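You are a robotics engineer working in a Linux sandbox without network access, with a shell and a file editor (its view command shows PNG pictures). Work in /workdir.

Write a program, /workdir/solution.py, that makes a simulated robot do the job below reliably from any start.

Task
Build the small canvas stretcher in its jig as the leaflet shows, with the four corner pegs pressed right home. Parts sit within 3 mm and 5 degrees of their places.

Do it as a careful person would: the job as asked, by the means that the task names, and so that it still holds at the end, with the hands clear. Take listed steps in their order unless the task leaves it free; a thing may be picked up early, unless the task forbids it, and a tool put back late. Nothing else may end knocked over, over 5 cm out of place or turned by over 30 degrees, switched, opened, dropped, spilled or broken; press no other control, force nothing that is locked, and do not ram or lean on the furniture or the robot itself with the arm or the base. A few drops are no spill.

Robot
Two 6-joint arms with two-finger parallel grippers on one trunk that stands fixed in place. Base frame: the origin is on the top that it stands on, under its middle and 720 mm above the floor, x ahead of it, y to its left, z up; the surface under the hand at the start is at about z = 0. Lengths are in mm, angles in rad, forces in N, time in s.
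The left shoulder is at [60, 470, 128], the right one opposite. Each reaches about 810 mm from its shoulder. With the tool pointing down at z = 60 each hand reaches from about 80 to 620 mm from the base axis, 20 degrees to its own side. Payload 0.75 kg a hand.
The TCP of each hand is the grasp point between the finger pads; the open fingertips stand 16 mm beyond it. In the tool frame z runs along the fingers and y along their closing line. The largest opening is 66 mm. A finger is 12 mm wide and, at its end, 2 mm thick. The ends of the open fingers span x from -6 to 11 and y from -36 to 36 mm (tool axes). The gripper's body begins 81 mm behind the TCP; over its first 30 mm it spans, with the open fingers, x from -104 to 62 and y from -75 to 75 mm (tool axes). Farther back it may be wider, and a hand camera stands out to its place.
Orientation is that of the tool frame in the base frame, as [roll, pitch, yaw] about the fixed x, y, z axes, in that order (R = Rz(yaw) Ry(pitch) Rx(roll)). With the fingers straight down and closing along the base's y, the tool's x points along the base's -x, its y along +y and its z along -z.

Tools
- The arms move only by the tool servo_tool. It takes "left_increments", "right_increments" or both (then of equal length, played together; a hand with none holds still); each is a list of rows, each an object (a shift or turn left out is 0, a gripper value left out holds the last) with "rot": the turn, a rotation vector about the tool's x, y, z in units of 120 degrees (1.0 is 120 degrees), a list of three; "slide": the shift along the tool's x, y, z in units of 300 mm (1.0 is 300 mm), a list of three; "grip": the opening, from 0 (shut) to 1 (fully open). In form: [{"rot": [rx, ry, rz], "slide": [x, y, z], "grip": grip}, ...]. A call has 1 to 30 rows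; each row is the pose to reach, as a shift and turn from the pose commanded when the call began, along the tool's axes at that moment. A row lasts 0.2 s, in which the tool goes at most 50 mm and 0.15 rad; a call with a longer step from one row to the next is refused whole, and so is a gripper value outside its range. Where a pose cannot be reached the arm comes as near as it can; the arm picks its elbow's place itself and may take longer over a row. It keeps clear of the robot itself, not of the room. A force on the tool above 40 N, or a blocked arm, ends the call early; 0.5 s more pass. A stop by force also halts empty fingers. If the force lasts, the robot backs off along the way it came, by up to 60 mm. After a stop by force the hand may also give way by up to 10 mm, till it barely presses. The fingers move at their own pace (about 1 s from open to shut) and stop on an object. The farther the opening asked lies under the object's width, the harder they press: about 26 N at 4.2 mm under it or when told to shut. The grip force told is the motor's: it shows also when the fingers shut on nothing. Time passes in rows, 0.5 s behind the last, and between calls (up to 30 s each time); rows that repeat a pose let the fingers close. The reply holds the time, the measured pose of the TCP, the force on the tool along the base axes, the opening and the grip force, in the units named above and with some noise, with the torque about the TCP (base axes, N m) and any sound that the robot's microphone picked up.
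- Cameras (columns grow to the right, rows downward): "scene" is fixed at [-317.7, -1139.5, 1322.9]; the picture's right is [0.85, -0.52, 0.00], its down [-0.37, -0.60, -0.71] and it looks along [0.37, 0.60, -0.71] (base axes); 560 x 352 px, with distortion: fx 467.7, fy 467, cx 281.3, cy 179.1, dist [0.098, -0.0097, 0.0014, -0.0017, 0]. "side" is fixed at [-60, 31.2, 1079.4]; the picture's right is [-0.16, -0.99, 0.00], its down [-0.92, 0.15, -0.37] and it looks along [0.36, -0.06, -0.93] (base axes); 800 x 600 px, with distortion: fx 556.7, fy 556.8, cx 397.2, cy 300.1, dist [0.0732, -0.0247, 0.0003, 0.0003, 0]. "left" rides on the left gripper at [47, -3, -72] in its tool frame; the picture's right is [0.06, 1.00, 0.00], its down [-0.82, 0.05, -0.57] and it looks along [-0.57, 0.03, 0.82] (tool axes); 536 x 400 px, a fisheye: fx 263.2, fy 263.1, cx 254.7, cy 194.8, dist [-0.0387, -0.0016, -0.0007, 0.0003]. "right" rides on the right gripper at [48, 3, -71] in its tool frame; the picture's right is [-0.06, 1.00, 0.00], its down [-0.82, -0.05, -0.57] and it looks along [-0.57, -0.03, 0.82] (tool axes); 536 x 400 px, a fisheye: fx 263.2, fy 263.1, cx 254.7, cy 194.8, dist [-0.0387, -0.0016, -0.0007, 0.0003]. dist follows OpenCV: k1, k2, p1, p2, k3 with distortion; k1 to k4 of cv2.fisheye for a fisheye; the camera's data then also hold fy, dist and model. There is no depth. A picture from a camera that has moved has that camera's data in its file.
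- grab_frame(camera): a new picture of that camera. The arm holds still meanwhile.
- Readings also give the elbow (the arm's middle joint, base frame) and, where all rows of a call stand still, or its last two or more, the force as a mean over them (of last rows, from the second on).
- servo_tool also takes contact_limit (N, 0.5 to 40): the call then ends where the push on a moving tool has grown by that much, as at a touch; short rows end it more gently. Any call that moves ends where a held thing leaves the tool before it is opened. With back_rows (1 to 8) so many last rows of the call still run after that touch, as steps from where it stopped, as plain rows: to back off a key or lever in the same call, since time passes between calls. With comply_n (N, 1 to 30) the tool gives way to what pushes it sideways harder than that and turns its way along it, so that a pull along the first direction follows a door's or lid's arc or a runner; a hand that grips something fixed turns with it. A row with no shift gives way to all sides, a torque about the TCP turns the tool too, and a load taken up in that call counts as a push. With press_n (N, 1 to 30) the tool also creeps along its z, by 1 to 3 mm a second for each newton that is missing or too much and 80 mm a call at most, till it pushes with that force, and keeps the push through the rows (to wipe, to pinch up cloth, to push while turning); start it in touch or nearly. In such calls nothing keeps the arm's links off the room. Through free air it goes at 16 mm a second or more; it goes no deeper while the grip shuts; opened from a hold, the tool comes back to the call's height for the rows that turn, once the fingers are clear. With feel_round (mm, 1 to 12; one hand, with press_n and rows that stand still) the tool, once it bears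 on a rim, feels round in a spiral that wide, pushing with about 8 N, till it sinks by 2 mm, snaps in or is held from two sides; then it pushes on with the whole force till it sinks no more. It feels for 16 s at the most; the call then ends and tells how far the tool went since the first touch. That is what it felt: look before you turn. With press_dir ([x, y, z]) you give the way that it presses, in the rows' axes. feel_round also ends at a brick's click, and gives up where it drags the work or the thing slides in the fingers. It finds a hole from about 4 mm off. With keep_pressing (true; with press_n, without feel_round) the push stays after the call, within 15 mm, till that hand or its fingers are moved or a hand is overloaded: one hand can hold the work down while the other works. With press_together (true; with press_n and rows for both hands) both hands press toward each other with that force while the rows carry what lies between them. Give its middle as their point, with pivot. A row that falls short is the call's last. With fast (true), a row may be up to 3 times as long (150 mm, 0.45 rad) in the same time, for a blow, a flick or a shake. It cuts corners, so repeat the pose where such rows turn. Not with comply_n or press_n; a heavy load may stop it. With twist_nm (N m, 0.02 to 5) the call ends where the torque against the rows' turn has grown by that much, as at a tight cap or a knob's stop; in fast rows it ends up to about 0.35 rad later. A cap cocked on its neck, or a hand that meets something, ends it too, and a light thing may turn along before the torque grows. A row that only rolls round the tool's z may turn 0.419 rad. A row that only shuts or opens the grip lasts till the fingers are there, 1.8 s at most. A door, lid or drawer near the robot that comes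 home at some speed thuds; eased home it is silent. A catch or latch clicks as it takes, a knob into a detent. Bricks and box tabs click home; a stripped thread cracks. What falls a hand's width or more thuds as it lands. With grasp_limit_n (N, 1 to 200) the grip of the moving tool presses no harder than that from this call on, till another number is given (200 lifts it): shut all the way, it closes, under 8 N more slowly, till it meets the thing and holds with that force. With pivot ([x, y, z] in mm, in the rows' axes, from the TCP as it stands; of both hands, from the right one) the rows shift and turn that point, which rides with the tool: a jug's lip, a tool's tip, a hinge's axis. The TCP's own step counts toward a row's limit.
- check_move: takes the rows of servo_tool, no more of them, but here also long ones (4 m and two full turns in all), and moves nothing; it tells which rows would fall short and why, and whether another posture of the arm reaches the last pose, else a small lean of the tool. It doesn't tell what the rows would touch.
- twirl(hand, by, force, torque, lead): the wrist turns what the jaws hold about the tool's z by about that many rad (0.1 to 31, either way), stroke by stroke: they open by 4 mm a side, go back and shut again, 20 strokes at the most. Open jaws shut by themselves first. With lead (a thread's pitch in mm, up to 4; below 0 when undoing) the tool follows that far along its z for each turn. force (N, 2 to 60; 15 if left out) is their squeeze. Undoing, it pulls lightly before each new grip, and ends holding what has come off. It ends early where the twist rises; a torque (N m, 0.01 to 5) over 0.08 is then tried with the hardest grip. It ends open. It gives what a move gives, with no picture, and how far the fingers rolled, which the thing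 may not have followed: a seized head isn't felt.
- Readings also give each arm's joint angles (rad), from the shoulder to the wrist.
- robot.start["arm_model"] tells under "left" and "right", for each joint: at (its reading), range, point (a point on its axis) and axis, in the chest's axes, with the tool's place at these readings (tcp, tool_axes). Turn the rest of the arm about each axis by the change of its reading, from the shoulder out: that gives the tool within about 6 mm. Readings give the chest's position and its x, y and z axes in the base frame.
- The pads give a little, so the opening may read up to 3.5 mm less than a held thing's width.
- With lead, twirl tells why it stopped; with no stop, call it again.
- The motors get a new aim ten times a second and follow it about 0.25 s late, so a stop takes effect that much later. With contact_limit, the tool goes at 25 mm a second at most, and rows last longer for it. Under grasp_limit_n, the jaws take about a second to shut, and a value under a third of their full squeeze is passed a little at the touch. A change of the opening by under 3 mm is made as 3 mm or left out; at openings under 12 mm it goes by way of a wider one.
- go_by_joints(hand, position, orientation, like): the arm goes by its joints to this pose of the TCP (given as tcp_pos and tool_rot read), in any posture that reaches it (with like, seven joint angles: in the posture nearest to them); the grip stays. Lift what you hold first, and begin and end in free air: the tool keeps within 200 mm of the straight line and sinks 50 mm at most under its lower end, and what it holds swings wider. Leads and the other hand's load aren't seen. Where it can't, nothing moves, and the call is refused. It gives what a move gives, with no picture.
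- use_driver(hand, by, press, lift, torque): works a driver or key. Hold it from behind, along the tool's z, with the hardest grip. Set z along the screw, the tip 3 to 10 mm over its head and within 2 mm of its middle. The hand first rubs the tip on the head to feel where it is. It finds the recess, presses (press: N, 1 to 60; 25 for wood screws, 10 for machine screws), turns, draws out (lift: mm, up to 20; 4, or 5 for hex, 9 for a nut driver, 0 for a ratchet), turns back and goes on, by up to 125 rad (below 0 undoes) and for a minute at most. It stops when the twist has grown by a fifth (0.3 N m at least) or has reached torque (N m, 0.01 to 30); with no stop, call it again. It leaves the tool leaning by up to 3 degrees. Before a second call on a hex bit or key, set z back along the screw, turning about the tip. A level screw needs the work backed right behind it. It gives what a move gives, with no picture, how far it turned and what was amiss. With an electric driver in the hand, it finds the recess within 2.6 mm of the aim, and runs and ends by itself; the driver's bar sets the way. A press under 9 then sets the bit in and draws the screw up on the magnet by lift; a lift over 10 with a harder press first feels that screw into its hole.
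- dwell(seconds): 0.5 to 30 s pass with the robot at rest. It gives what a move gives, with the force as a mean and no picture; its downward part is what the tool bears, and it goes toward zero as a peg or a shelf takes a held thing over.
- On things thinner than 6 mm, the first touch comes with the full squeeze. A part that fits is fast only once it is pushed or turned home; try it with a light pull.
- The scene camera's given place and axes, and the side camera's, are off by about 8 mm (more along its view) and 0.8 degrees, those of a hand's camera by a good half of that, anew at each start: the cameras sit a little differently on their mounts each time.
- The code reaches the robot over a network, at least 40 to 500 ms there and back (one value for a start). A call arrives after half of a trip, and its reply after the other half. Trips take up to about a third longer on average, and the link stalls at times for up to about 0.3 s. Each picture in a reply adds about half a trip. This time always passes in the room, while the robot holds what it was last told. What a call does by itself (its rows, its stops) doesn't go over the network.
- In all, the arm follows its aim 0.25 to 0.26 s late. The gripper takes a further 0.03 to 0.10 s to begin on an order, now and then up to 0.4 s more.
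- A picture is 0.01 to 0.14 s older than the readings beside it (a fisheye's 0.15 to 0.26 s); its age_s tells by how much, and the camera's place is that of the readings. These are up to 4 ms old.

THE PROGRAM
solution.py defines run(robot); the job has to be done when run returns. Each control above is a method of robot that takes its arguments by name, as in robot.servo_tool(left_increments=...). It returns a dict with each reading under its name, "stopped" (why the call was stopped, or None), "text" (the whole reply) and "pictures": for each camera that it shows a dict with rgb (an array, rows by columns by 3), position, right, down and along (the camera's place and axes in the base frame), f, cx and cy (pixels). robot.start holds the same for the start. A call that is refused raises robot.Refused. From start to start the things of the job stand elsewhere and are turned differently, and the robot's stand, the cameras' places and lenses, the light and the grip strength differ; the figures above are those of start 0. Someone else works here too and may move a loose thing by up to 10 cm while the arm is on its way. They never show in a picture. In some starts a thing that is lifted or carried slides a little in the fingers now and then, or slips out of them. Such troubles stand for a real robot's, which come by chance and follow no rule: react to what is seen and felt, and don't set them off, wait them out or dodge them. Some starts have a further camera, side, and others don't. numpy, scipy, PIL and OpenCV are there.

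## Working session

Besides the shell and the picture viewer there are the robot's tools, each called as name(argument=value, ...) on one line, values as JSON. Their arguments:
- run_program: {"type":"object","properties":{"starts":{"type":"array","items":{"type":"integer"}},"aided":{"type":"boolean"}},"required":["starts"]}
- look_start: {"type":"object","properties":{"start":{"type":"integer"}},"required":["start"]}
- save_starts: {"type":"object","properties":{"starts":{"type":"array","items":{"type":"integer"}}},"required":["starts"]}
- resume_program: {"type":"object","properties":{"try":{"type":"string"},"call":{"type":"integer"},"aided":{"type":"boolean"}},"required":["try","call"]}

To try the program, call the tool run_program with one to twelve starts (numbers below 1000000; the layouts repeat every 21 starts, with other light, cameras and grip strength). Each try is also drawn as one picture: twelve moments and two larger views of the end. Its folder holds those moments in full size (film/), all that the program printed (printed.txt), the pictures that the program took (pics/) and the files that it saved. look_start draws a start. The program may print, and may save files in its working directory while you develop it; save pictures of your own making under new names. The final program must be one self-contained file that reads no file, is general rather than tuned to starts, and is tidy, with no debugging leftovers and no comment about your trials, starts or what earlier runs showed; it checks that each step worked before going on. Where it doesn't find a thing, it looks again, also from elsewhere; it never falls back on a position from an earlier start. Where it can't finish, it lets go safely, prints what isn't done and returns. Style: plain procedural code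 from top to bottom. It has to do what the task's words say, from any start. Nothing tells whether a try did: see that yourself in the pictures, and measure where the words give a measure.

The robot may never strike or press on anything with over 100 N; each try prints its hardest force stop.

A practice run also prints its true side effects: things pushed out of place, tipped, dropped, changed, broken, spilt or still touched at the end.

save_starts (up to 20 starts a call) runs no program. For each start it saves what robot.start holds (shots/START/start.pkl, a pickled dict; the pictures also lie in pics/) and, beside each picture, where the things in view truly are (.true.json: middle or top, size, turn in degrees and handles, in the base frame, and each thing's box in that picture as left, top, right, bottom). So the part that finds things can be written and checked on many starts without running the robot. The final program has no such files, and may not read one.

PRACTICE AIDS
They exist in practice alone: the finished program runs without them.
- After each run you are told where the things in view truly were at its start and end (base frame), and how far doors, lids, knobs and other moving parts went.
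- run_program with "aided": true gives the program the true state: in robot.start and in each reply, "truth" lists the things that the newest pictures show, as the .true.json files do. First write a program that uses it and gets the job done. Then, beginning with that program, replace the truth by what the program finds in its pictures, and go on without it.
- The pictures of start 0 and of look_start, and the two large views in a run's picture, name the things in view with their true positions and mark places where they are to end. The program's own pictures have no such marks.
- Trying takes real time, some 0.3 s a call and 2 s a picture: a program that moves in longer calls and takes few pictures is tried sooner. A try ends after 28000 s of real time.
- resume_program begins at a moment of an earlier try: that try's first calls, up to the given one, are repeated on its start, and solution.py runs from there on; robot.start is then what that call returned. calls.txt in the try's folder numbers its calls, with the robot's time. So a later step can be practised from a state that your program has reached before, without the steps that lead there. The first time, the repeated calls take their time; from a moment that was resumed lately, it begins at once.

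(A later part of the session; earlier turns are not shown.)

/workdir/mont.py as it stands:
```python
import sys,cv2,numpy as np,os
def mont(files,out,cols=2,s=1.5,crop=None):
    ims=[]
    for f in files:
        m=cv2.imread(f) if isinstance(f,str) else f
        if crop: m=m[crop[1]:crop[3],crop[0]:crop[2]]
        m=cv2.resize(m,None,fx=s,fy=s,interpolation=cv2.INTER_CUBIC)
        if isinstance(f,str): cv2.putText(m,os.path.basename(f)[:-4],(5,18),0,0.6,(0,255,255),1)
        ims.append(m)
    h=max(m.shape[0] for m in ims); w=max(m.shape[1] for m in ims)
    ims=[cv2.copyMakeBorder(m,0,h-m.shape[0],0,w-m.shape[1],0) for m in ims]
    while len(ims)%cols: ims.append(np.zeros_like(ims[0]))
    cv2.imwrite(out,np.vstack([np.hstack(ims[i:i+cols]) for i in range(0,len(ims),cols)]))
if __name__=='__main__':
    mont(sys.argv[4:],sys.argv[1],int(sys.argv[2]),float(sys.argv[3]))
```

```bash
cd /workdir/src && cat g_plan.py
```

```text
# ---------------------------------------------------------------- keeping clear

# The hand as convex solids in tool axes: the fingers with the gap between them; boxes for rail, wrist and both cameras.
FINGER_PLANES = unit(np.array([(1, 0, 0.364), (-1, 0, 0.364), (0, 1, 0.436), (0, -1, 0.436),
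                               (1, 0, 0), (-1, 0, 0), (0, 1, 0), (0, -1, 0), (0, 0, 1), (0, 0, -1)]))
BODY_BOXES = np.array([[(-28, -75, -105), (26, 75, -81)], [(-44, -44, -235), (44, 44, -105)],
                       [(-110, -36, -146), (-40, 36, -100)], [(36, -14, -88), (60, 14, -66)]])
BODY_CORNERS = np.array([(x, y, z) for low, high in BODY_BOXES for x in (low[0], high[0]) for y in (low[1], high[1])
                         for z in (low[2], high[2])])
BODY_MARGIN = 6.0
HOVER = 55.0
PAD = np.array([2.5, 0, 12])


def grid_points(xs, ys, zs):
    return np.stack(np.meshgrid(xs, ys, zs), -1).reshape(-1, 3).astype(float)


def column(middle, radius, z0, z1):
    """Points on the side and the top of an upright cylinder."""
    rings = [(radius, z) for z in np.arange(z1, z0, -12)] + [(r, z1) for r in np.arange(radius, 0, -14)]
    return np.array([(middle[0] + r * np.cos(a), middle[1] + r * np.sin(a), z) for r, z in rings
                     for a in np.linspace(0, 2 * np.pi, int(r / 2) + 2)])


def room_points(jig, leaflet):
    """Points on what stands round the work: the leaflet, the wall and its sill, the paint pots, the robot itself."""
    x, y = jig[:2, 3]
    stand = np.r_[grid_points([0], np.linspace(-215, 215, 36), np.arange(0, 275, 9)),
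                  grid_points(np.arange(0, 190, 12), (-215, 215), np.arange(0, 275, 12))]
    stand += np.outer(stand[:, 2], (0.725, 0, 0)) + (x + 161, y + leaflet, 0)
    along = np.arange(-700, 700, 20)
    found = [stand, grid_points([x + 355], along, np.arange(0, 500, 20)), grid_points(x + np.arange(295, 355, 20), along, [250, 275, 300, 325]),
             grid_points(x + np.arange(-110, 300, 14), y + np.arange(588, 760, 14), [40, 60, 80]),
             column((0, 0), 52, 0, 55), column((0, 0), 29, 55, 200), column((-30, 0), 45, 200, 500)]
    found += [column((x + ahead, y + 541), 24, 0, 58) for ahead in (-87, -7)]
    for shoulder in SHOULDER.values():
        found += [column(shoulder, 108, 0, 12), column(shoulder, 68, 12, 170)]
    return np.concatenate(found)


def skin_points(kind):
    """Points on a part's edges and all over its upward faces."""
    found = [KIT[kind]["points"][::2]]
    for corners, _, z1, _ in KIT[kind]["prisms"]:
        low, high = np.min(corners, 0), np.max(corners, 0)
        found.append(grid_points(np.arange(low[0] + 3, high[0], 7), np.arange(low[1] + 3, high[1], 7), [z1]))
    if kind == "peg":
        found += [KIT[kind]["points"][::4] * (1, 1, share) for share in (0.2, 0.6)]
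    found = np.concatenate(found)
    return found[distance_to(dict(kind=kind, pose=np.eye(4)), found) < 0.5]


SKIN = {kind: skin_points(kind) for kind in KIT}


def obstacles(scene, without=None):
    return np.concatenate([scene["room"]] + [carry(thing["pose"], SKIN[thing["kind"]])
                                            for thing in scene["things"] if thing is not without])


def box_gap(points, low, high):
    return np.maximum(low - points, points - high).max(1).min(initial=99)


def clearance(T, opening, cloud, load=None):
    """The least room round the hand at this pose, and round its load (kind, pose in the tool), among a cloud of points."""
    near = carry(inverse(T), cloud[(np.abs(cloud - carry(T, (0, 0, -70))) < 230).all(1)])
    half = opening / 2 + 1.9
    offsets = (FINGER_PLANES * [(7.5, 0, 16), (-2.5, 0, 16), (0, half, 16), (0, -half, 16), (32, 0, 0), (-34, 0, 0),
                                (0, half + 28, 0), (0, -half - 28, 0), (0, 0, 16), (0, 0, -81)]).sum(1)
    room = (near @ FINGER_PLANES.T - offsets).max(1).min(initial=99)
    body = min(carry(T, BODY_CORNERS)[:, 2].min(), *[box_gap(near, low, high) for low, high in BODY_BOXES])
    room = min(room, body - BODY_MARGIN)
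    if load is not None:
        points = KIT[load[0]]["points"]
        room = min(room, box_gap(carry(inverse(load[1]), near), points.min(0), points.max(0)), carry(T @ load[1], points[::8])[:, 2].min())
    return room


def raised(T, height):
    return pose((0, 0, height)) @ T


def strain(arm, T):
    """How awkward a tool pose (or each of many) is for an arm; endless where it is out of reach."""
    q = joints_for(arm["hand"], T) - arm["offset"]
    _, _, elbow, roll, pitch, spin = np.abs(np.moveaxis(q, -1, 0))
    cost = 4 * np.maximum(0, 0.8 - elbow) + 3 * np.maximum(0, 0.6 - pitch) + 0.3 * roll + 0.05 * spin + np.maximum(0, spin - 2.6)
    return np.where(((q > JOINT_RANGE[0]) & (q < JOINT_RANGE[1])).all(-1), cost, np.inf)


def above(arm, T, height):
    """The tool pose this high over T, or as high as the arm reaches."""
    while height > HOVER and strain(arm, raised(T, height)) == np.inf:
        height -= 5
    return raised(T, height)


def robot_allows(robot, arm, path):
    """Whether the robot's own check lets the tool go along these true joints."""
    path = np.array(path)[np.unique(np.linspace(0, len(path) - 1, 30).astype(int))]
    reply = robot.check_move(**{arm["hand"] + "_increments": rows_for(arm, aim_for(arm, path))})
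    return "fall short" not in reply["text"]


def plan_way(arm, start, end, opening, cloud, load=None):
    """Joints from start to end that keep the hand and its load clear: straight, or by way of a point in between."""
    hand = arm["hand"]

    def sweep(a, b):
        return list(np.linspace(a, b, int(np.abs(b - a) @ (18, 14, 12, 7, 7, 6)) + 2)[1:])

    def room_at(q):
        T = tool_pose(hand, q)
        return min(clearance(T, opening, cloud, load), carry(T, (0, 0, 16))[2])

    need = min(32 if load else 20, 0.8 * room_at(start) - 1, 0.8 * room_at(end) - 1)
    chance, vias = np.random.default_rng(0), []
    for _ in range(400):
        share = chance.uniform(0.1, 0.9)
        via = start + share * (end - start) + chance.normal(0, 1, 6) * (0.25, 0.25, 0.25, 0.1, 0.25, 0.8) * chance.uniform(0.3, 1.3)
        if ((via - arm["offset"] > JOINT_RANGE[0]) & (via - arm["offset"] < JOINT_RANGE[1])).all():
            length = sum(np.linalg.norm(step * (3, 3, 3, 1, 1, 0.7)) for step in (via - start, end - via))
            vias.append((length, via))
    for via in [(start + end) / 2] + [via for _, via in sorted(vias, key=lambda item: item[0])]:
        if room_at(via) > need:
            path = sweep(start, via) + sweep(via, end)
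            if all(room_at(q) > need for q in path[2::5] + path):
                yield path


# ---------------------------------------------------------------- choosing how to move a part

NAME = dict(long="long bar", short="short bar", cross="cross bar", peg="corner peg", brace="brace")
EASY = 3.5


def places_in_jig(kind):
    """Where the leaflet wants the parts of a kind, in the jig's axes."""
    corners = [(a, b) for a in (1, -1) for b in (1, -1)]
    return dict(long=[flat(105 * a, 0, 12, np.pi / 2) for a in (1, -1)], short=[flat(0, 135 * b, 12) for b in (1, -1)],
                cross=[flat(0, 0, 12)], peg=[flat(105 * a, 135 * b, 30) for a, b in corners],
                brace=[flat(75 * a, 105 * b, 30, np.arctan2(b, a) - np.pi / 2) for a, b in corners])[kind]


def alike(kind, T):
    """All poses that put a part of this kind in the same place as T does."""
    spins = np.arange(0, 360, dict(peg=20 if abs(T[2, 2]) > 0.7 else 360, brace=360).get(kind, 180)) * DEG
    ends = (0, np.pi) if kind == "peg" else (0,)
    return [T @ pose(axes=about_z(spin) @ about_y(end)) for spin in spins for end in ends]


def grasp_at(point, width, tip, heading, lean, roll=0):
    """(cost, tool pose, width) for fingers that straddle a point, their lowest corner at height tip; angles in degrees."""
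    T = pose(axes=downward(heading * DEG, lean * DEG) @ turn((roll * DEG, 0, 0)))
    corners = carry(T, [(x, side * (width / 2 + 6), 16) for x in (7.5, -2.5) for side in (-1, 1)])
    T[:3, 3] = np.r_[point[:2] - carry(T, PAD)[:2], tip - corners[:, 2].min()]
    return abs(lean) / 30 + abs(roll) / 5, T, width


def grasps_for(thing):
    """Ways to take a thing where it is: (cost, tool pose, its width between the fingers)."""
    kind, T = thing["kind"], thing["pose"]
    if is_lying(thing):
        along, tip = np.arctan2(T[1, 2], T[0, 2]) / DEG, T[2, 3] - 4.5
        found = [(abs(shift) / 20 - abs(lean) / 40, grasp_at(carry(T, (0, 0, shift)), 10, tip, along + flip, lean, roll))
                 for shift in (0, -6, 6, -12, 12) for flip in (0, 180) for lean in (0, 15, -15, 30, -30, -40, 45) for roll in (0, -14, 14)]
        found += [(0.5, grasp_at(T[:3, 3], 36, tip, along + flip, lean)) for flip in (90, 270) for lean in range(-30, 46, 15)]
    elif kind == "peg":
        found = [(0, grasp_at(T[:3, 3], 10, T[2, 3] + 5, heading, lean)) for heading in range(0, 360, 20) for lean in (0, 12, -12, 25, -25)]
    else:
        shifts = dict(long=(-26, 26, -42, 42), short=(0, -20, 20), cross=(0, -20, 20, -40, 40), brace=(0, -14, 14, -26, 26))[kind]
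        found = [(abs(shift) / 30, grasp_at(carry(T, (shift, 0, 0)), 2 * HALF[kind][1], T[2, 3] + (1 if roll else 3), yaw_of(T) / DEG + flip, lean, roll))
                 for shift in shifts for flip in (0, 180) for lean in (0, 10, -10, 20, -20, 30, -30, 42, -42) for roll in (0, -10, 10)]
    return [(extra + cost, tool, width) for extra, (cost, tool, width) in found]


def grip_after(thing, tool, width):
    """A thing's pose in the tool once the fingers have shut on it, squared it and centred it."""
    grip = inverse(tool) @ thing["pose"]
    across = grip[:3, 1]
    if thing["kind"] == "peg":
        across = grip[:3, 2] if width > 20 else unit((0, 1, 0) - grip[1, 2] * grip[:3, 2])
    grip = pose(PAD, turn(np.cross(across, (0, np.sign(across[1]), 0)))) @ pose(-PAD) @ grip
    return pose((0, -grip[1, 3], 0)) @ grip


def opening_for(T, width, cloud):
    """The widest useful opening for coming down to this pose or leaving it, and the room that is left; or None."""
    for gap in (9, 6, 4, 2.5) if clearance(T, width + 5, cloud) > 1.9 else ():
        room = min(gap, *[clearance(raised(T, height), width + 2 * gap, cloud) for height in (0, 12, 30, 60)])
        if room > min(gap, 4) - 0.6:
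            return width + 2 * gap, room
    return None


def reach_cost(arm, T):
    """The cost of coming down to tool poses: their strain, and more near the robot or where the like has failed before."""
    palm = T[..., :2, 3] - 90 * T[..., :2, 2]
    tight = np.maximum(188 - np.linalg.norm(palm - SHOULDER[arm["hand"]][:2], axis=-1), 125 - np.linalg.norm(palm, axis=-1))
    cost = strain(arm, T) + 0.3 * strain(arm, raised(T, HOVER)) + np.where(tight < 35, np.maximum(tight, 0) / 10, np.inf)
    for failed, penalty in arm["failed"]:
        cost = cost + np.where(np.abs((T - failed) * (70, 70, 70, 1)).max((-1, -2)) < 10, penalty, 0)
    return cost


def planner_for(thing, arms, cloud):
    """A function that gives the best move of a thing to one of some goals, with the tool no steeper than told; or None."""
    holder = [arm for arm in arms if arm["load"] is thing]
    if holder:
        arms, grasps = holder, [(0, thing["pose"] @ inverse(holder[0]["grip"]), holder[0]["width"])]
        pick_costs, room = np.zeros((1, 1)), {0: (holder[0]["width"], 9)}
    else:
        grasps, room = grasps_for(thing), {}
        pick_costs = np.array([reach_cost(arm, np.array([tool for _, tool, _ in grasps])) for arm in arms]) + [cost for cost, _, _ in grasps]
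    hands = np.array([inverse(grip_after(thing, tool, width)) for _, tool, width in grasps])
    usable = np.isfinite(pick_costs)

    def best(goals, steepest):
        ends, moves = np.array([T for goal in goals for T in alike(thing["kind"], goal)]), []
        side, number, end = np.nonzero(usable[..., None] & (hands[:, :3, 2] @ ends[:, 2, :3].T < -np.cos(steepest)))
        puts, costs = ends[end] @ hands[number], pick_costs[side, number]
        for k, arm in enumerate(arms):
            costs[side == k] += reach_cost(arm, puts[side == k])
        tried = 0
        for k in np.argsort(costs)[:np.isfinite(costs).sum()]:
            _, pick, width = grasps[number[k]]
            if number[k] not in room:
                room[number[k]] = opening_for(pick, width, cloud)
                usable[:, number[k]] &= bool(room[number[k]])
            if room[number[k]]:
                (opening, gap), leaving, tried = room[number[k]], opening_for(puts[k], width, cloud), tried + 1
                if leaving:
                    moves.append(dict(thing=thing, arm=arms[side[k]], pick=pick, put=puts[k], goal=ends[end[k]], width=width, opening=opening,
                                      leaving=leaving[0], cost=costs[k] + 0.3 * (12 - min(gap, 6) - min(leaving[1], 6))))
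                if len(moves) == 3 or tried == 60:
                    break
        return cheapest(moves)

    return best


def cheapest(moves):
    return min((move for move in moves if move), key=lambda move: move["cost"], default=None)


def open_places(scene, kind):
    places = [scene["things"][0]["pose"] @ place for place in places_in_jig(kind)]
    taken = [thing["pose"][:3, 3] for thing in scene["things"] if thing["kind"] == kind and thing.get("seated")]
    return [place for place in places if all(np.linalg.norm(place[:3, 3] - spot) > 10 for spot in taken)]


def stopovers(scene, thing, cloud, lying):
    """Free places (cost, pose) where a part can wait for a new grasp, on the table or the cross bar; the best first."""
    kind, jig = thing["kind"], scene["things"][0]["pose"]
    spots = grid_points(np.arange(60, 600, 40), jig[1, 3] + np.arange(-480, 481, 40), [0])
    if kind != "peg":
        poses = [flat(*spot, yaw) for spot in spots for yaw in np.arange(0, 360 if kind == "brace" else 180, 45) * DEG]
    elif lying:
        poses = [lying_peg(x, y, np.arctan2(y - 470 * np.sign(y), x - 60)) for x, y, _ in spots]
    else:
        poses = [flat(x, y, 18) for x, y, _ in spots]
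    near = cKDTree(np.r_[cloud[cloud[:, 2] < 70, :2], carry(thing["pose"], SKIN[kind])[:, :2]])
    outlines = np.array([carry(T, KIT[kind]["points"][::12]) for T in poses])
    gaps = near.query(outlines[..., :2], distance_upper_bound=70)[0].min(1)
    gaps[~on_table(jig, outlines - (0, 30, 0)).all(1)] = 0
    found = [(max(0, 70 - gap) / 40, T) for gap, T in zip(gaps, poses) if gap > 22]
    if not open_places(scene, "cross") and not lying:
        tops = dict(peg=[flat(x, 0, 48) for x in (-100, -60, -20, 20)], brace=[flat(-20, 0, 30, yaw) for yaw in (0, np.pi)])
        found += [(0.3, jig @ T) for T in tops.get(kind, []) if distance_to(dict(kind=kind, pose=raised(jig @ T, 4)), cloud).min() > 3]
    aims = np.array([thing["pose"][:2, 3]] if lying else [place[:2, 3] for place in open_places(scene, kind)])
    return sorted(((cost + np.linalg.norm(aims - T[:2, 3], axis=1).min() / 400, T) for cost, T in found), key=lambda item: item[0])


def best_move(scene, thing, cloud, stops):
    """The first move of the best way to seat a thing with so many stopovers at most, and the cost of all of it; or None."""
    plan = planner_for(thing, scene["arms"], cloud)
    direct = plan(open_places(scene, thing["kind"]), (26 if thing["kind"] == "peg" else 43) * DEG)
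    moves = [dict(direct, seating=True)] if direct else []
    if stops and not (direct and direct["cost"] < EASY):
        staged = ((cost, plan([T], 63 * DEG)) for cost, T in stopovers(scene, thing, cloud, stops > 1 and thing["kind"] == "peg"))
        for cost, move in itertools.islice((pair for pair in staged if pair[1]), 25):
            onward = best_move(scene, dict(kind=thing["kind"], pose=move["goal"]), cloud, stops - 1)
            if onward:
                moves.append(dict(move, seating=False, cost=move["cost"] + cost + 1 + onward["cost"]))
            if len(moves) >= (1 if stops > 1 else 8):
                break
    return cheapest(moves)


def next_move(scene, kind):
    """The next move for this kind of part: into the jig if that can be done well, else to where it can be taken anew."""
    loose = [(thing, obstacles(scene, thing)) for thing in scene["things"] if thing["kind"] == kind and not thing.get("seated")]
    if not loose:
        raise Setback(f"a {NAME[kind]} was not found")
    for stops in (0, 1, 2):
        move = cheapest(best_move(scene, thing, cloud, stops) for thing, cloud in loose)
        if move and (stops or move["cost"] < EASY):
            return move
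    raise Setback(f"no way was found to take a {NAME[kind]}")
```

```bash
cd /workdir && ls && cat mk.sh lg.sh devhead.py x5.py embed.py; ls w runs
```

```text
an3.py
ba.py
ba2.py
cal.py
dev.py
devhead.py
e2.py
e3.py
e4.py
embed.py
fing.py
fing2.py
k2.py
kfit.py
kin.py
lg.sh
mk.sh
mont.py
pics
rect.py
runs
shots
solution.py
src
start0
t1.py
t2.py
t3.py
t4.py
t5.py
t6.py
t7.py
w
x1.py
x2.py
x3.py
x4.py
x5.py
#!/bin/bash
cat src/*.py devhead.py "$@" > solution.py; python3 -m pyflakes solution.py 2>/dev/null | grep -v "imported but"; python3 -c "import ast;ast.parse(open('solution.py').read())"
#!/bin/bash
# lg.sh run from to : compact log
sed 's/  */ /g; s/\[ /[/g; s/ \]/]/g; s/\b0\.\([0-9]\)/.\1/g' runs/$1*/log.txt | grep -v ' SAG ' | awk -v a=${2:-0} -v b=${3:-99999} '($1+0>=a && $1+0<=b) || $1!~/^[0-9]/' | cut -c1-${W:-200}
import pickle,time,sys,base64,traceback
np.set_printoptions(linewidth=250,suppress=True,precision=2)
D6=np.array([1,1,1,57.3,57.3,57.3]); DEV=dict(n=0,t=0,calls=0,f=None)
def LOG(*a,view=None):
    if DEV['f'] is None: DEV['f']=open('log.txt','w')
    tag=''
    if view is not None:
        DEV['n']+=1; tag=' #%d'%DEV['n']; s=2
        m=cv2.resize(view['rgb'][...,::-1].astype(np.uint8),None,fx=s,fy=s,interpolation=cv2.INTER_CUBIC); E=view.get('fit')
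        for p,ok in zip(E['pixel'],E['fitting']) if E else (): cv2.circle(m,tuple(np.round((p+0.5)*s-0.5).astype(int).tolist()),1,(0,255,0) if ok else (0,0,255),-1)
        cv2.imwrite('v%03d.jpg'%DEV['n'],m,[cv2.IMWRITE_JPEG_QUALITY,88])
    DEV['f'].write('%d %.0f '%(DEV['calls'],DEV['t'])+' '.join(('%.2f'%x if isinstance(x,float) else str(x)) for x in a).replace('array','').replace('np.float64','')+tag+'\n'); DEV['f'].flush()
class Spy:
    def __init__(s,r): s.r=r; s.start=r.start; s.Refused=r.Refused
    def __getattr__(s,n):
        def f(**k):
            DEV['calls']+=1; r=getattr(s.r,n)(**k); DEV['t']=r.get('time_s',DEV['t']); DEV['last']=r
            if r.get('stopped'): LOG('STOPPED',n,r['stopped'])
            for key in r:
                if 'sound' in key and r[key]: LOG('SOUND',r[key])
            return r
        return f
def SAVE(scene,name): pickle.dump((DEV['calls'],scene),open(name+'.pkl','wb')); LOG('SAVED',name)
PLAYS=[]; _play=play
def play(robot,arm,aims,opening=None,**options):
    r=_play(robot,arm,aims,opening,**options); h=arm['hand']; PLAYS.append((DEV['calls'],h,arm['aim'].copy(),arm['read'].copy(),arm['force'].copy(),DEV['last'][h+'_wrist_torque'],arm['load'] and arm['load']['kind'])); return r
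def run(robot):
    robot=Spy(robot); scene=RESUME()
    for a in scene['arms']: a['failed']=[]
    jig=scene['things'][0]; jig['seated']=True; scene['room']=room_points(jig['pose'],scene['room'][:1116,1].mean()-jig['pose'][1,3])
    try:
      for kind in ('peg','brace'):
        while open_places(scene,kind):
            move=next_move(scene,kind); lean=lambda T:int(np.degrees(np.arccos(-T[2,2]*.99999)))
            LOG('MOVE',kind,move['arm']['hand'],move['thing']['pose'][:3,3],move['goal'][:3,3],move['seating'],lean(move['pick']),lean(move['put']),move['cost'])
            pick(robot,scene,move); SAVE(scene,'p%d'%DEV['calls'])
            (seat if move['seating'] else set_down)(robot,scene,move['arm'],move['goal']); SAVE(scene,'s%d'%DEV['calls'])
    except Exception: LOG(traceback.format_exc())
    pickle.dump(PLAYS,open('plays.pkl','wb'))
import sys,base64,zlib
print("CHECKPOINT=%r"%base64.b64encode(zlib.compress(open(sys.argv[1],'rb').read())).decode())
print("def RESUME():\n    import zlib\n    DEV['calls'],scene=pickle.loads(zlib.decompress(base64.b64decode(CHECKPOINT)))\n    return scene")
runs:
002_start0
003_start0
004_start2
004_start5
005_start2
006_start2
007_start2
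008_start0
008_start1
008_start11
008_start13
008_start14
008_start16
008_start19
008_start3
008_start4
008_start6
008_start7
008_start9
009_start4
009_start6
009_start9
010_start4
011_start4
012_start4
013_start4
014_start4
015_start4

w:
a.png
a.txt
b.png
b.txt
ba0.pkl
ba1.pkl
cal0.pkl
cal1.pkl
cal11.pkl
cal13.pkl
cal14.pkl
cal16.pkl
cal19.pkl
cal3.pkl
cal4.pkl
cal6.pkl
cal7.pkl
cal9.pkl
ck.py
find0.txt
find1.txt
find11.txt
find13.txt
find14.txt
find16.txt
find19.txt
find3.txt
find4.txt
find6.txt
find7.txt
find9.txt
m.png
m0.png
m12.png
m16.png
m4.png
m8.png
map0.png
map1.png
map11.png
map13.png
map14.png
map16.png
map19.png
map3.png
map4.png
map6.png
map7.png
map9.png
o1
o2
plan0.png
plan1.png
plan19.png
plan4.png
plan6.png
plan7.png
probe.pkl
scene0.pkl
scene1.pkl
scene11.pkl
scene13.pkl
scene14.pkl
scene16.pkl
scene19.pkl
scene3.pkl
scene4.pkl
scene6.pkl
scene7.pkl
scene9.pkl
src_before
t2_1.png
t2_30.png
t2_40.png
t2_80.png
t5_1.png
t5_30.png
t5_40.png
t5_80.png
```

```bash
cd /workdir && cat src/f_find.py; cat dev.py; ./lg.sh 015
```

```text
# ---------------------------------------------------------------- finding the parts

COUNT = dict(long=2, short=2, cross=1, brace=4, block=1, peg=4)
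HALF = dict(jig=(137.5, 167.5), long=(150, 15), short=(120, 15), cross=(120, 15), brace=(75.6, 12), block=(75, 18))
MAP_CORNER, MAP_SIZE, MAP_CELL = np.array([-100.0, -720.0]), (420, 680), 2.0


def is_lying(thing):
    return thing["kind"] == "peg" and abs(thing["pose"][2, 2]) < 0.7


def lying_peg(x, y, heading, floor=0.0):
    return pose((x, y, floor + 5), about_z(heading) @ about_y(np.pi / 2))


def resting_spread(thing, shift, spin):
    """The covariance of a resting thing's pose: it may be shifted and turned on what it rests on."""
    axes = block_diag(thing["pose"][:3, :3], thing["pose"][:3, :3])
    return axes.T @ np.diag([shift, shift, 0.2, 0.002, 0.002, spin]) ** 2 @ axes


def on_table(jig, points):
    """Whether places lie on the open table: short of its edges, the wall and the leaflet."""
    x, y = points[..., 0] - jig[0, 3], points[..., 1] - jig[1, 3]
    return (x > -400) & (x < 350) & (y > -535) & (y < 560) & ((x < 195) | (np.abs(y) > 180))


def height_map(things):
    """The height of these things' tops over the map, their outlines a little enlarged."""
    heights = np.full(MAP_SIZE, -1, np.float32)
    tops = [carry(thing["pose"], np.c_[corners, np.full(len(corners), z1)]) for thing in things if not is_lying(thing)
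            for corners, _, z1, paint in KIT[thing["kind"]]["prisms"] if paint != PLATE]
    for top in sorted(tops, key=lambda top: top[0, 2]):
        cv2.fillPoly(heights, [np.int32(np.round((top[:, :2] - MAP_CORNER) / MAP_CELL)[:, ::-1])], top[0, 2] + 1)
    return cv2.dilate(heights, np.ones((3, 3)))


def table_map(views, jig, z, known):
    """Shade and hue from above at height z, over those of the bare table; not a number where unseen or hidden."""
    grid = np.stack(np.meshgrid(*[np.arange(n) * MAP_CELL for n in MAP_SIZE], [z], indexing="ij"), -1)[:, :, 0]
    grid[..., :2] += MAP_CORNER
    table = on_table(jig, grid)
    bare = table & (np.abs(carry(inverse(jig), grid)[..., :2]) > HALF["jig"]).any(2)
    total, weights, heights = np.zeros((*MAP_SIZE, 2)), np.zeros(MAP_SIZE), height_map(known)
    for view in views:
        tint, clear = seen_from_above(view, view["camera"], "tint", grid)
        away = grid - view["camera"][:3, 3]
        steep = -away[..., 2] / np.linalg.norm(away, axis=2)
        clear &= table & (steep > 0.45)
        for level in range(0, 48, 6):
            passing = grid[..., :2] + away[..., :2] * ((level - z) / away[..., 2:])
            clear &= sample(heights, (passing - MAP_CORNER)[..., ::-1] / MAP_CELL) < level - 0.5
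        if (clear & bare).sum() < 500:
            continue
        tint, plain = tint[..., :2], np.float32(clear & bare)
        level = np.percentile(tint[plain > 0], 35, axis=0)
        for allowed in ((1.5, 0.2), (0.45, 0.2)):
            chosen = np.float32(plain * (np.abs(tint - level) < allowed).all(2))
            sums = np.dstack([tint * chosen[..., None], chosen])
            sums = cv2.resize(cv2.GaussianBlur(cv2.resize(sums, None, fx=0.25, fy=0.25, interpolation=cv2.INTER_AREA), (0, 0), 5), MAP_SIZE[::-1])
            level = (sums[..., :2] + 1e-3 * level) / (sums[..., 2:] + 1e-3)
        headroom = np.clip(-level[..., :1], 0.2, 1)
        weight = clear * steep ** 8 * (300 / np.linalg.norm(away, axis=2) * headroom[..., 0]) ** 2
        total, weights = total + (tint - level) / headroom * weight[..., None], weights + weight
    return total / np.where(weights > 0, weights, np.nan)[..., None]


def pattern_for(kind):
    """Groups of places on a part that must look like it, and groups round it and in its holes that must not."""
    def line(a, b, count):
        return np.linspace(a, b, count)

    if kind == "peg":
        return ([line((a * 2, 0), (a * 13, 0), 3) for a in (-1, 1)],
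                [line((-12, b * 10), (12, b * 10), 4) for b in (-1, 1)] + [line((a * 24, -2), (a * 24, 2), 2) for a in (-1, 1)])
    (length, width), mitre = HALF[kind], kind == "brace"
    inside = [line((a * 8, b * (width - 5)), (a * (length - 5 - mitre * (15 + 7 * b)), b * (width - 5)), 6)
              for a in (-1, 1) for b in (-1, 1)]
    outside = [line((-0.6 * length, b * (width + 5)), (0.6 * length, b * (width + 5)), 8) for b in (-1, 1)]
    outside += [line((a * (length + 7 - 3 * mitre), -7), (a * (length + 7 - 17 * mitre), 7), 3) for a in (-1, 1)]
    if kind == "cross":
        return inside + [np.array([(-105.0, 0), (105, 0)])], outside
    return inside, outside + [np.array([bore[:2] for bore in KIT[kind]["bores"]], float)]


def match_pattern(looks, kind, count):
    """The best places (score, x, y, yaw) for a kind of part in a map of how much each cell looks like it."""
    inside, outside = pattern_for(kind)
    padded = np.nan_to_num(np.pad(looks.astype(np.float32), 90, constant_values=np.nan), nan=0.25 if kind == "peg" else 0.45)
    cells = np.argwhere(padded > 0.55)
    index, values = cells @ (padded.shape[1], 1), padded.ravel()
    best, angles = np.full(len(cells), -1.0), np.zeros(len(cells))
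    for yaw in np.arange(0, 360 if kind == "brace" else 180, 10 if kind == "peg" else 3) * DEG:
        alive, levels = np.arange(len(cells)), []
        for number, group in enumerate(inside + outside):
            steps = np.round(group @ about_z(yaw)[:2, :2].T / MAP_CELL).astype(int) @ (padded.shape[1], 1)
            level = values[index[alive, None] + steps].mean(1)
            keep = level > 0.4 if number < len(inside) else np.ones(len(alive), bool)
            alive, levels = alive[keep], [earlier[keep] for earlier in levels] + [level[keep]]
        high, low = np.array(levels[:len(inside)]), np.array(levels[len(inside):])
        score = (high.min(0) + high.mean(0) - low.max(0) - low.mean(0)) / 2
        better = score > best[alive]
        best[alive[better]], angles[alive[better]] = score[better], yaw
    places, found = (cells - 90) * MAP_CELL + MAP_CORNER, []
    while len(found) < count and len(best) and best.max() > 0.25:
        k = best.argmax()
        found.append((best[k], *places[k], angles[k]))
        best[(np.abs((places - places[k]) @ about_z(angles[k])[:2, :2]) < HALF.get(kind, (22, 10))).all(1)] = -1
    return found


def hull_points(thing):
    """Points all over a thing, no more than some millimetres apart."""
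    return carry(thing["pose"], KIT[thing["kind"]]["points"][::3])


def distance_to(thing, points):
    """How far points are outside a thing (a little less than that near its corners); below 0 inside it."""
    points = carry(inverse(thing["pose"]), points)
    return np.min([(points @ normals.T - offsets).max(-1) for normals, offsets, *_ in KIT[thing["kind"]]["solids"]], 0)


def best_views(thing, views):
    """The views that show enough of a thing, the best first."""
    points, ranking = hull_points(thing), []
    for number, view in enumerate(views):
        seen = carry(inverse(view["camera"]), points)
        clear = (sample(view["room"], to_pixels(view["lens"], seen)[None]) > 5).mean()
        if clear > 0.35:
            ranking.append((-clear ** 2 / np.linalg.norm(seen, axis=1).mean() ** 2, number))
    return [views[number] for _, number in sorted(ranking)]


def judge(thing, others, views):
    """Fit a supposed thing in the views that show it best; gives the share of its edges that are really there."""
    near = [other for other in others if np.linalg.norm(other["pose"][:3, 3] - thing["pose"][:3, 3]) < 330]
    results = [(0, thing["pose"])]
    for view in best_views(thing, views)[:2]:
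        _, poses, shares, _ = fit_view(view, view["camera"], view["spread"], [thing] + near,
                                       {0: resting_spread(thing, 3, 0.08)}, (4, 3, 2))
        results.append((shares[0][1] * (shares[0][0] >= 12), poses[0]))
        if results[-1][0] > 0.8:
            break
    share, thing["pose"] = max(results, key=lambda result: result[0])
    return share


def pegs_in_block(block, views):
    """The pegs that stand in the block: each hides some of the bright wood behind its hole."""
    holes = [bore[0] for bore in KIT["block"]["bores"]]
    shafts = np.array([[(x, 0, z) for z in np.arange(23, 42, 1.5)] for x in holes])
    wood = np.array([[(x, y, 18) for x in np.arange(-70, 71, 5) for y in (-12, 12)]])
    dark, weights = np.zeros(4), np.full(4, 1e-9)
    for view in best_views(block, views)[:3]:
        camera, poses, shares, _ = fit_view(view, view["camera"], view["spread"], [block], {0: resting_spread(block, 3, 0.03)}, (5, 3, 2))
        camera = inverse(poses[0]) @ camera
        eye = camera[:3, 3]
        behind = eye + (shafts - eye) * (eye[2] - 18) / (eye[2] - shafts[..., 2:])
        telling = ((np.abs(behind[..., :2]) < (73, 16)).all(2)
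                   & (np.hypot(behind[..., :1] - holes, behind[..., 1:2]).min(2) > 8))
        shade, clear = seen_from_above(view, camera, "shade", shafts)
        bright, bright_clear = seen_from_above(view, camera, "shade", wood)
        if shares[0][1] > 0.6 and bright_clear.any():
            weight = telling * clear / (eye @ eye) ** 2
            dark += (np.clip(np.median(bright[bright_clear]) - shade, 0, 1.2) * weight).sum(1) * 1e10
            weights += weight.sum(1) * 1e10
    LOG("standing", dark / weights, weights)
    return [dict(kind="peg", pose=block["pose"] @ pose((x, 0, 24))) for x, share in zip(holes, dark / weights) if share > 0.55]


def accept(guesses, views, known):
    """Of guesses (score, thing), the best ones whose edges are there, that overlap nothing, and that the kit has."""
    found = []
    for score, thing in sorted(guesses, key=lambda guess: -guess[0]):
        kind = thing["kind"]
        middle = hull_points(thing) * 0.7 + 0.3 * hull_points(thing).mean(0)
        if (sum(other["kind"] == kind for other in known + found) < COUNT[kind]
                and all(distance_to(other, middle).min() > -1 for other in known + found)):
            share = judge(thing, known + found, views)
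            LOG(kind, round(score, 2), thing["pose"][:2, 3].round(), round(share, 2))
            if (share + score > 1.35 and share > 0.3) if kind == "peg" else share > 0.62:
                found.append(thing)
    return found


def find_parts(views, fixed):
    """All loose parts that these views show; fixed holds the jig and what is seated in it."""
    jig = fixed[0]["pose"]
    shade, hue = table_map(views, jig, 14, fixed).transpose(2, 0, 1)
    wood = np.clip(shade + 0.5 * hue, -0.1, 1)
    found = accept([(score, dict(kind=kind, pose=flat(x, y, 0, yaw))) for kind in HALF if kind != "jig"
                    for score, x, y, yaw in match_pattern(wood, kind, COUNT[kind] + 3)], views, fixed)
    found += [peg for block in found if block["kind"] == "block" for peg in pegs_in_block(block, views)]
    shade, hue = table_map(views, jig, 6, fixed + found).transpose(2, 0, 1)
    walnut = np.clip(np.minimum(hue / 0.32, (0.75 - shade) / 0.5), 0, 1)
    return found + accept([(score, dict(kind="peg", pose=lying_peg(x, y, yaw)))
                           for score, x, y, yaw in match_pattern(walnut, "peg", 10)], views, fixed + found)


def find_leaflet(views, jig):
    """How far to the left of the jig the leaflet leans on the wall: where the bright strip of its foot is."""
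    shade = table_map(views, jig, 14, [])[..., 0]
    row, column = np.int32((jig[:2, 3] + (180, -290) - MAP_CORNER) / MAP_CELL)
    paper = np.nan_to_num(np.clip(shade[row:row + 6, max(column, 0):column + 350] * 3 - 1, -1, 1)).mean(0)
    return (max(column, 0) + np.convolve(paper, np.ones(211), "valid").argmax() + 105) * MAP_CELL + MAP_CORNER[1] - jig[1, 3]
import pickle,glob,json,sys,time,os
os.environ.setdefault('OMP_NUM_THREADS','1')
for f in sorted(glob.glob('/workdir/src/*.py')): exec(compile(open(f).read(),f,'exec'))
from mont import mont
np.set_printoptions(linewidth=200,suppress=True,precision=2)
D6=np.array([1,1,1,57.3,57.3,57.3])
TRUE_NAME={'long stretcher bar':'long','short stretcher bar':'short','cross bar':'cross','small mitred brace':'brace','corner peg':'peg','peg block':'block'}
def truth(i):
    T={}
    for f in glob.glob(f'/workdir/shots/{i}/pics/*.true.json'):
        for t in json.load(open(f))['things']: T[(t['name'],tuple(t['centre']))]=t
    return list(T.values())
def draw(view,s=2):
    m=cv2.resize(view['rgb'][...,::-1].astype(np.uint8),None,fx=s,fy=s,interpolation=cv2.INTER_CUBIC); E=view.get('fit')
    if E:
      for p,ok in zip(E['pixel'],E['fitting']): cv2.circle(m,tuple(np.round((p+0.5)*s-0.5).astype(int).tolist()),1,(0,255,0) if ok else (0,0,255),-1)
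    return m
LOG=print
258 0 MOVE peg right [437.77 -310.37 24.] [440.5 -132.43 30.] True 0 0 .34
262 512 observe peg pe:24/.75/.75 ji:85/.98/.99 bl:255/.99/.97 br:123/1.00/1.00 sh:104/.99/.94 pe:27/.74/.78 cam [-.25 -.07 .39 .06 -.11 -.26] thing [-1.88 .54 -0. -0. 0. -0.] #1
266 523 at grasp [-.07 -.35 -.9] [-.5 -.6 -1.]
267 524 closed [.03 -.45 -.8] [-.1 -1.1 .4] 8.70
269 529 lifted [.3 -.3 -.2] 8.70
270 529 observe peg pe:23/1.00/1.00 ji:123/.98/.98 sh:143/.99/.96 cr:28/1.00/1.00 cam [-.23 -.52 .74 .11 .01 -.16] thing [.18 -.81 -1.14 -.6 -.2 .14] #2
270 529 SAVED p270
273 532 observe peg pe:15/.93/.94 ji:120/.84/.84 sh:23/1.00/1.00 lo:82/.70/.86 sh:76/.97/.96 cr:156/.99/.67 cam [-.03 -.41 .14 .1 .05 -.15] thing [.28 -.52 -.44 -.31 -.06 .15] #3
273 532 line up 0 [-5.02 -3.13 0. -5.04 5.51 -.14] height 61.74 goal [.17 .06 .03]
276 538 observe peg pe:24/.83/.82 ji:126/.74/.75 lo:55/1.00/1.00 sh:119/.79/1.00 cr:94/1.00/1.00 cam [.12 -.63 -.01 .1 .1 -.17] thing [.24 .1 -.54 -.32 -.11 .2] #4
276 538 line up 1 [-1.78 -.97 0. .08 .01 -.05] height 15.45 goal [.05 .15 -.05]
279 543 observe peg pe:23/.96/.95 ji:107/.83/.90 lo:48/1.00/1.00 sh:110/.76/.86 cr:83/1.00/1.00 cam [.03 -.63 .11 .1 .15 -.16] thing [.35 -.18 -.67 -.41 -.22 .22] #5
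279 543 line up 2 [1.19 1.5 0. .08 -.26 .32] height 9.05 goal [-.01 .17 -.06]
281 546 observe peg pe:24/.88/.86 ji:111/.83/.88 lo:40/1.00/1.00 sh:109/.77/.95 cr:81/1.00/1.00 cam [-.12 -.54 .32 .06 .18 -.17] thing [.28 -.34 -.69 -.32 -.19 .25] #6
281 546 line up 3 [-.98 .2 0. -.34 .35 -.14] height 9.34 goal [.03 .16 -.08]
283 549 observe peg pe:25/1.00/1.00 ji:119/.84/.89 lo:44/.98/.75 sh:114/.81/1.00 cr:84/1.00/1.00 cam [.23 -.6 .14 .1 .14 -.11] thing [.49 -.12 -.64 -.33 -.22 .17] #7
283 549 line up 4 [.62 .18 0. -.31 -.05 .05] height 9.46 goal [.09 .18 -.06]
285 552 LOAD SEARCH .68 .70 [-1.06 3.28 .13 8.12 3.76 -0.]
285 552 observe peg pe:22/.73/.83 ji:117/.84/.90 lo:42/1.00/1.00 sh:97/.75/.86 cr:84/1.00/1.00 pe:58/.67/.75 cam [.25 -.69 .29 .13 .12 -.09] thing [.56 .16 -.65 .13 -.03 .15] #8
285 552 line up 5 [-3.08 -2.11 0. -5.48 7.3 -.2] height 9.81 goal [-0. .15 -.07]
288 559 LOAD SEARCH .41 .71 [-.9 1.29 6.34 -14.03 -6.5 .02]
288 559 observe peg pe:20/.85/.84 ji:116/.85/.87 lo:63/1.00/1.00 sh:115/.98/.97 cr:88/1.00/1.00 cam [.35 -.75 .51 .13 .21 -.19] thing [.29 1. -.79 .51 .13 .27] #9
288 559 Traceback (most recent call last):
 File "solution.py", line 1554, in run
 (seat if move['seating'] else set_down)(robot,scene,move['arm'],move['goal']); SAVE(scene,'s%d'%DEV['calls'])
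 ~~~~~~~~~~~~~~~~~~~~~~~~~~~~~~~~~~~~~~~^^^^^^^^^^^^^^^^^^^^^^^^^^^^^^^^^^^^^^
 File "solution.py", line 1498, in seat
 goal = line_up(robot, scene, arm, place)
 File "solution.py", line 1461, in line_up
 raise Setback(f"the {NAME[kind]} could not be lined up")
<run_path>.Setback: the corner peg could not be lined up
```

```bash
cd /workdir && ls runs/015_start4 runs/015_start4/pics | head -80; python3 mont.py w/m.png 2 0.75 runs/015_start4/v004.jpg runs/015_start4/v005.jpg runs/015_start4/v006.jpg runs/015_start4/v008.jpg
```

```text
runs/015_start4:
calls.txt
film
film.png
log.txt
p270.pkl
pics
plays.pkl
printed.txt
solution.py
v001.jpg
v002.jpg
v003.jpg
v004.jpg
v005.jpg
v006.jpg
v007.jpg
v008.jpg
v009.jpg

runs/015_start4/pics:
304_right.json
304_right.png
313_right.json
313_right.png
316_right.json
316_right.png
319_right.json
319_right.png
322_right.json
322_right.png
324_right.json
324_right.png
326_right.json
326_right.png
328_right.json
328_right.png
332_right.json
332_right.png
```

View /workdir/w/m.png

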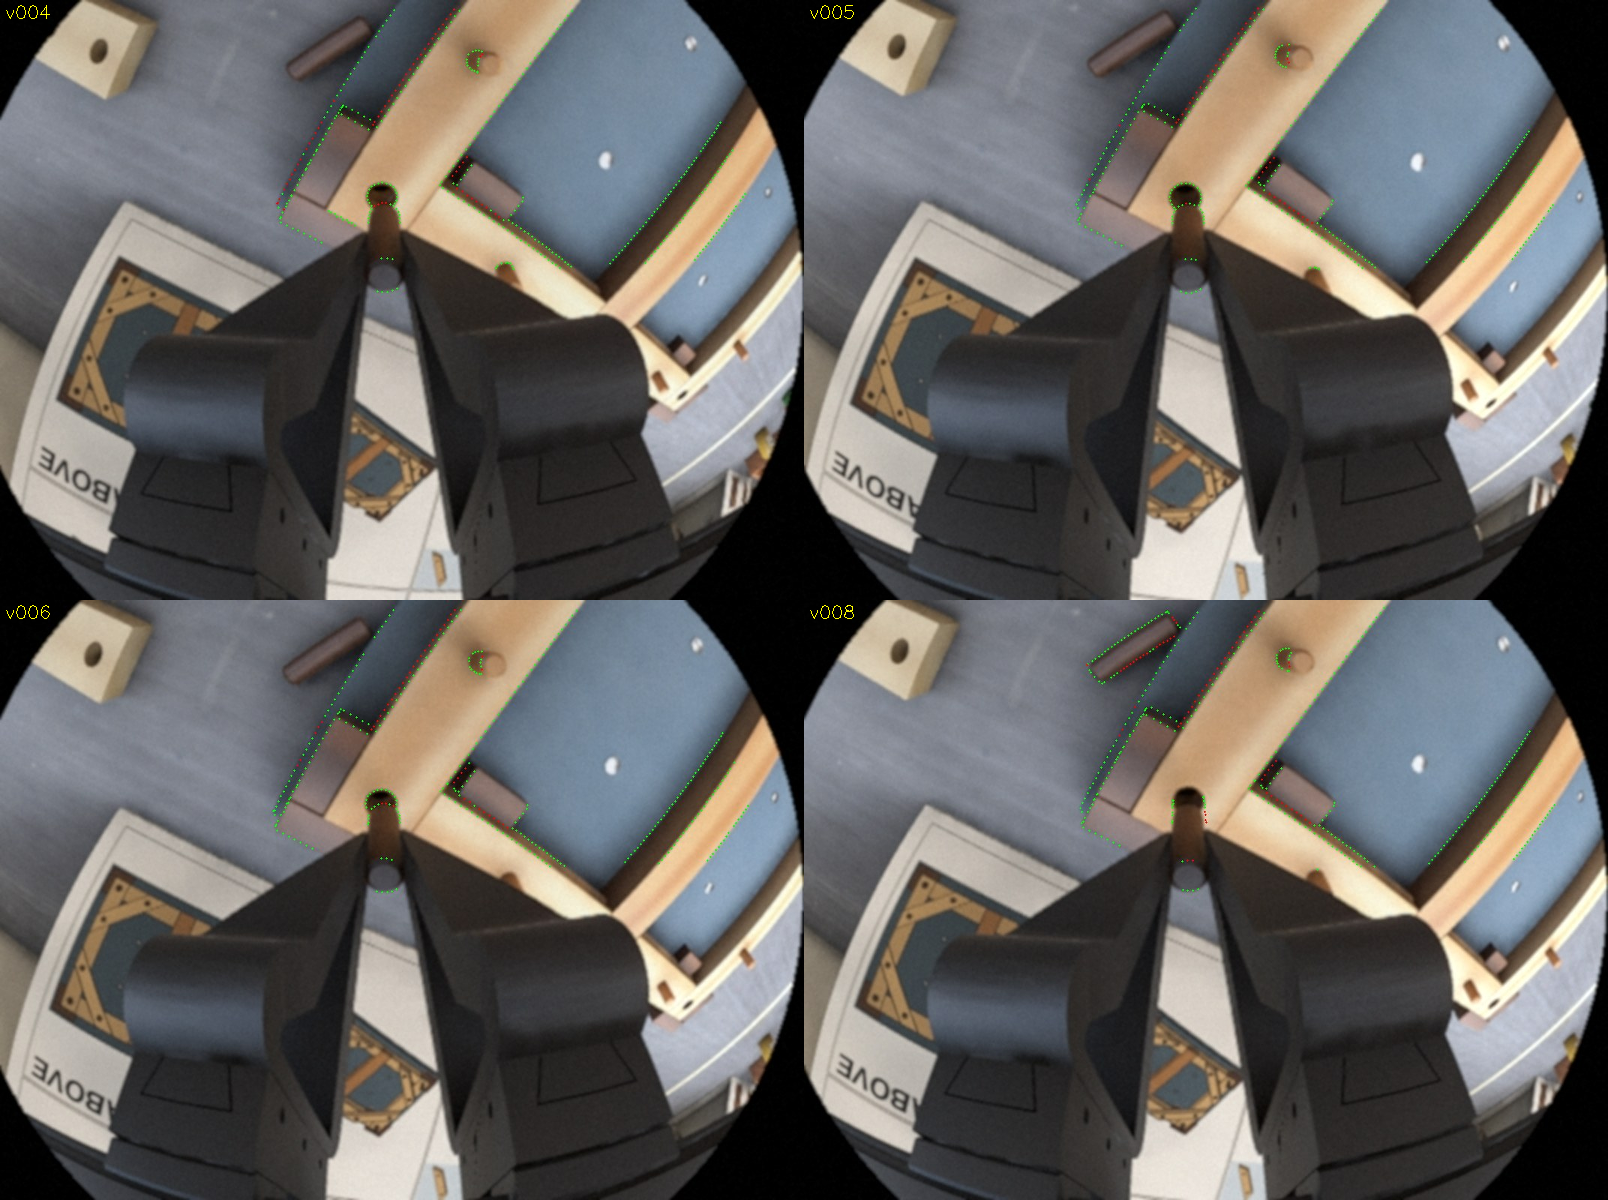

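```bash
cd /workdir && python3 -c "
import cv2,numpy as np
ims=[]
for n in (2,3,4,5,6,7):
    m=cv2.imread('runs/015_start4/v%03d.jpg'%n)[200:420,420:600]; ims.append(cv2.resize(m,None,fx=2.6,fy=2.6,interpolation=cv2.INTER_CUBIC))
cv2.imwrite('w/m.png',np.vstack([np.hstack(ims[:3]),np.hstack(ims[3:])]))"
```

```text
(no output)
```

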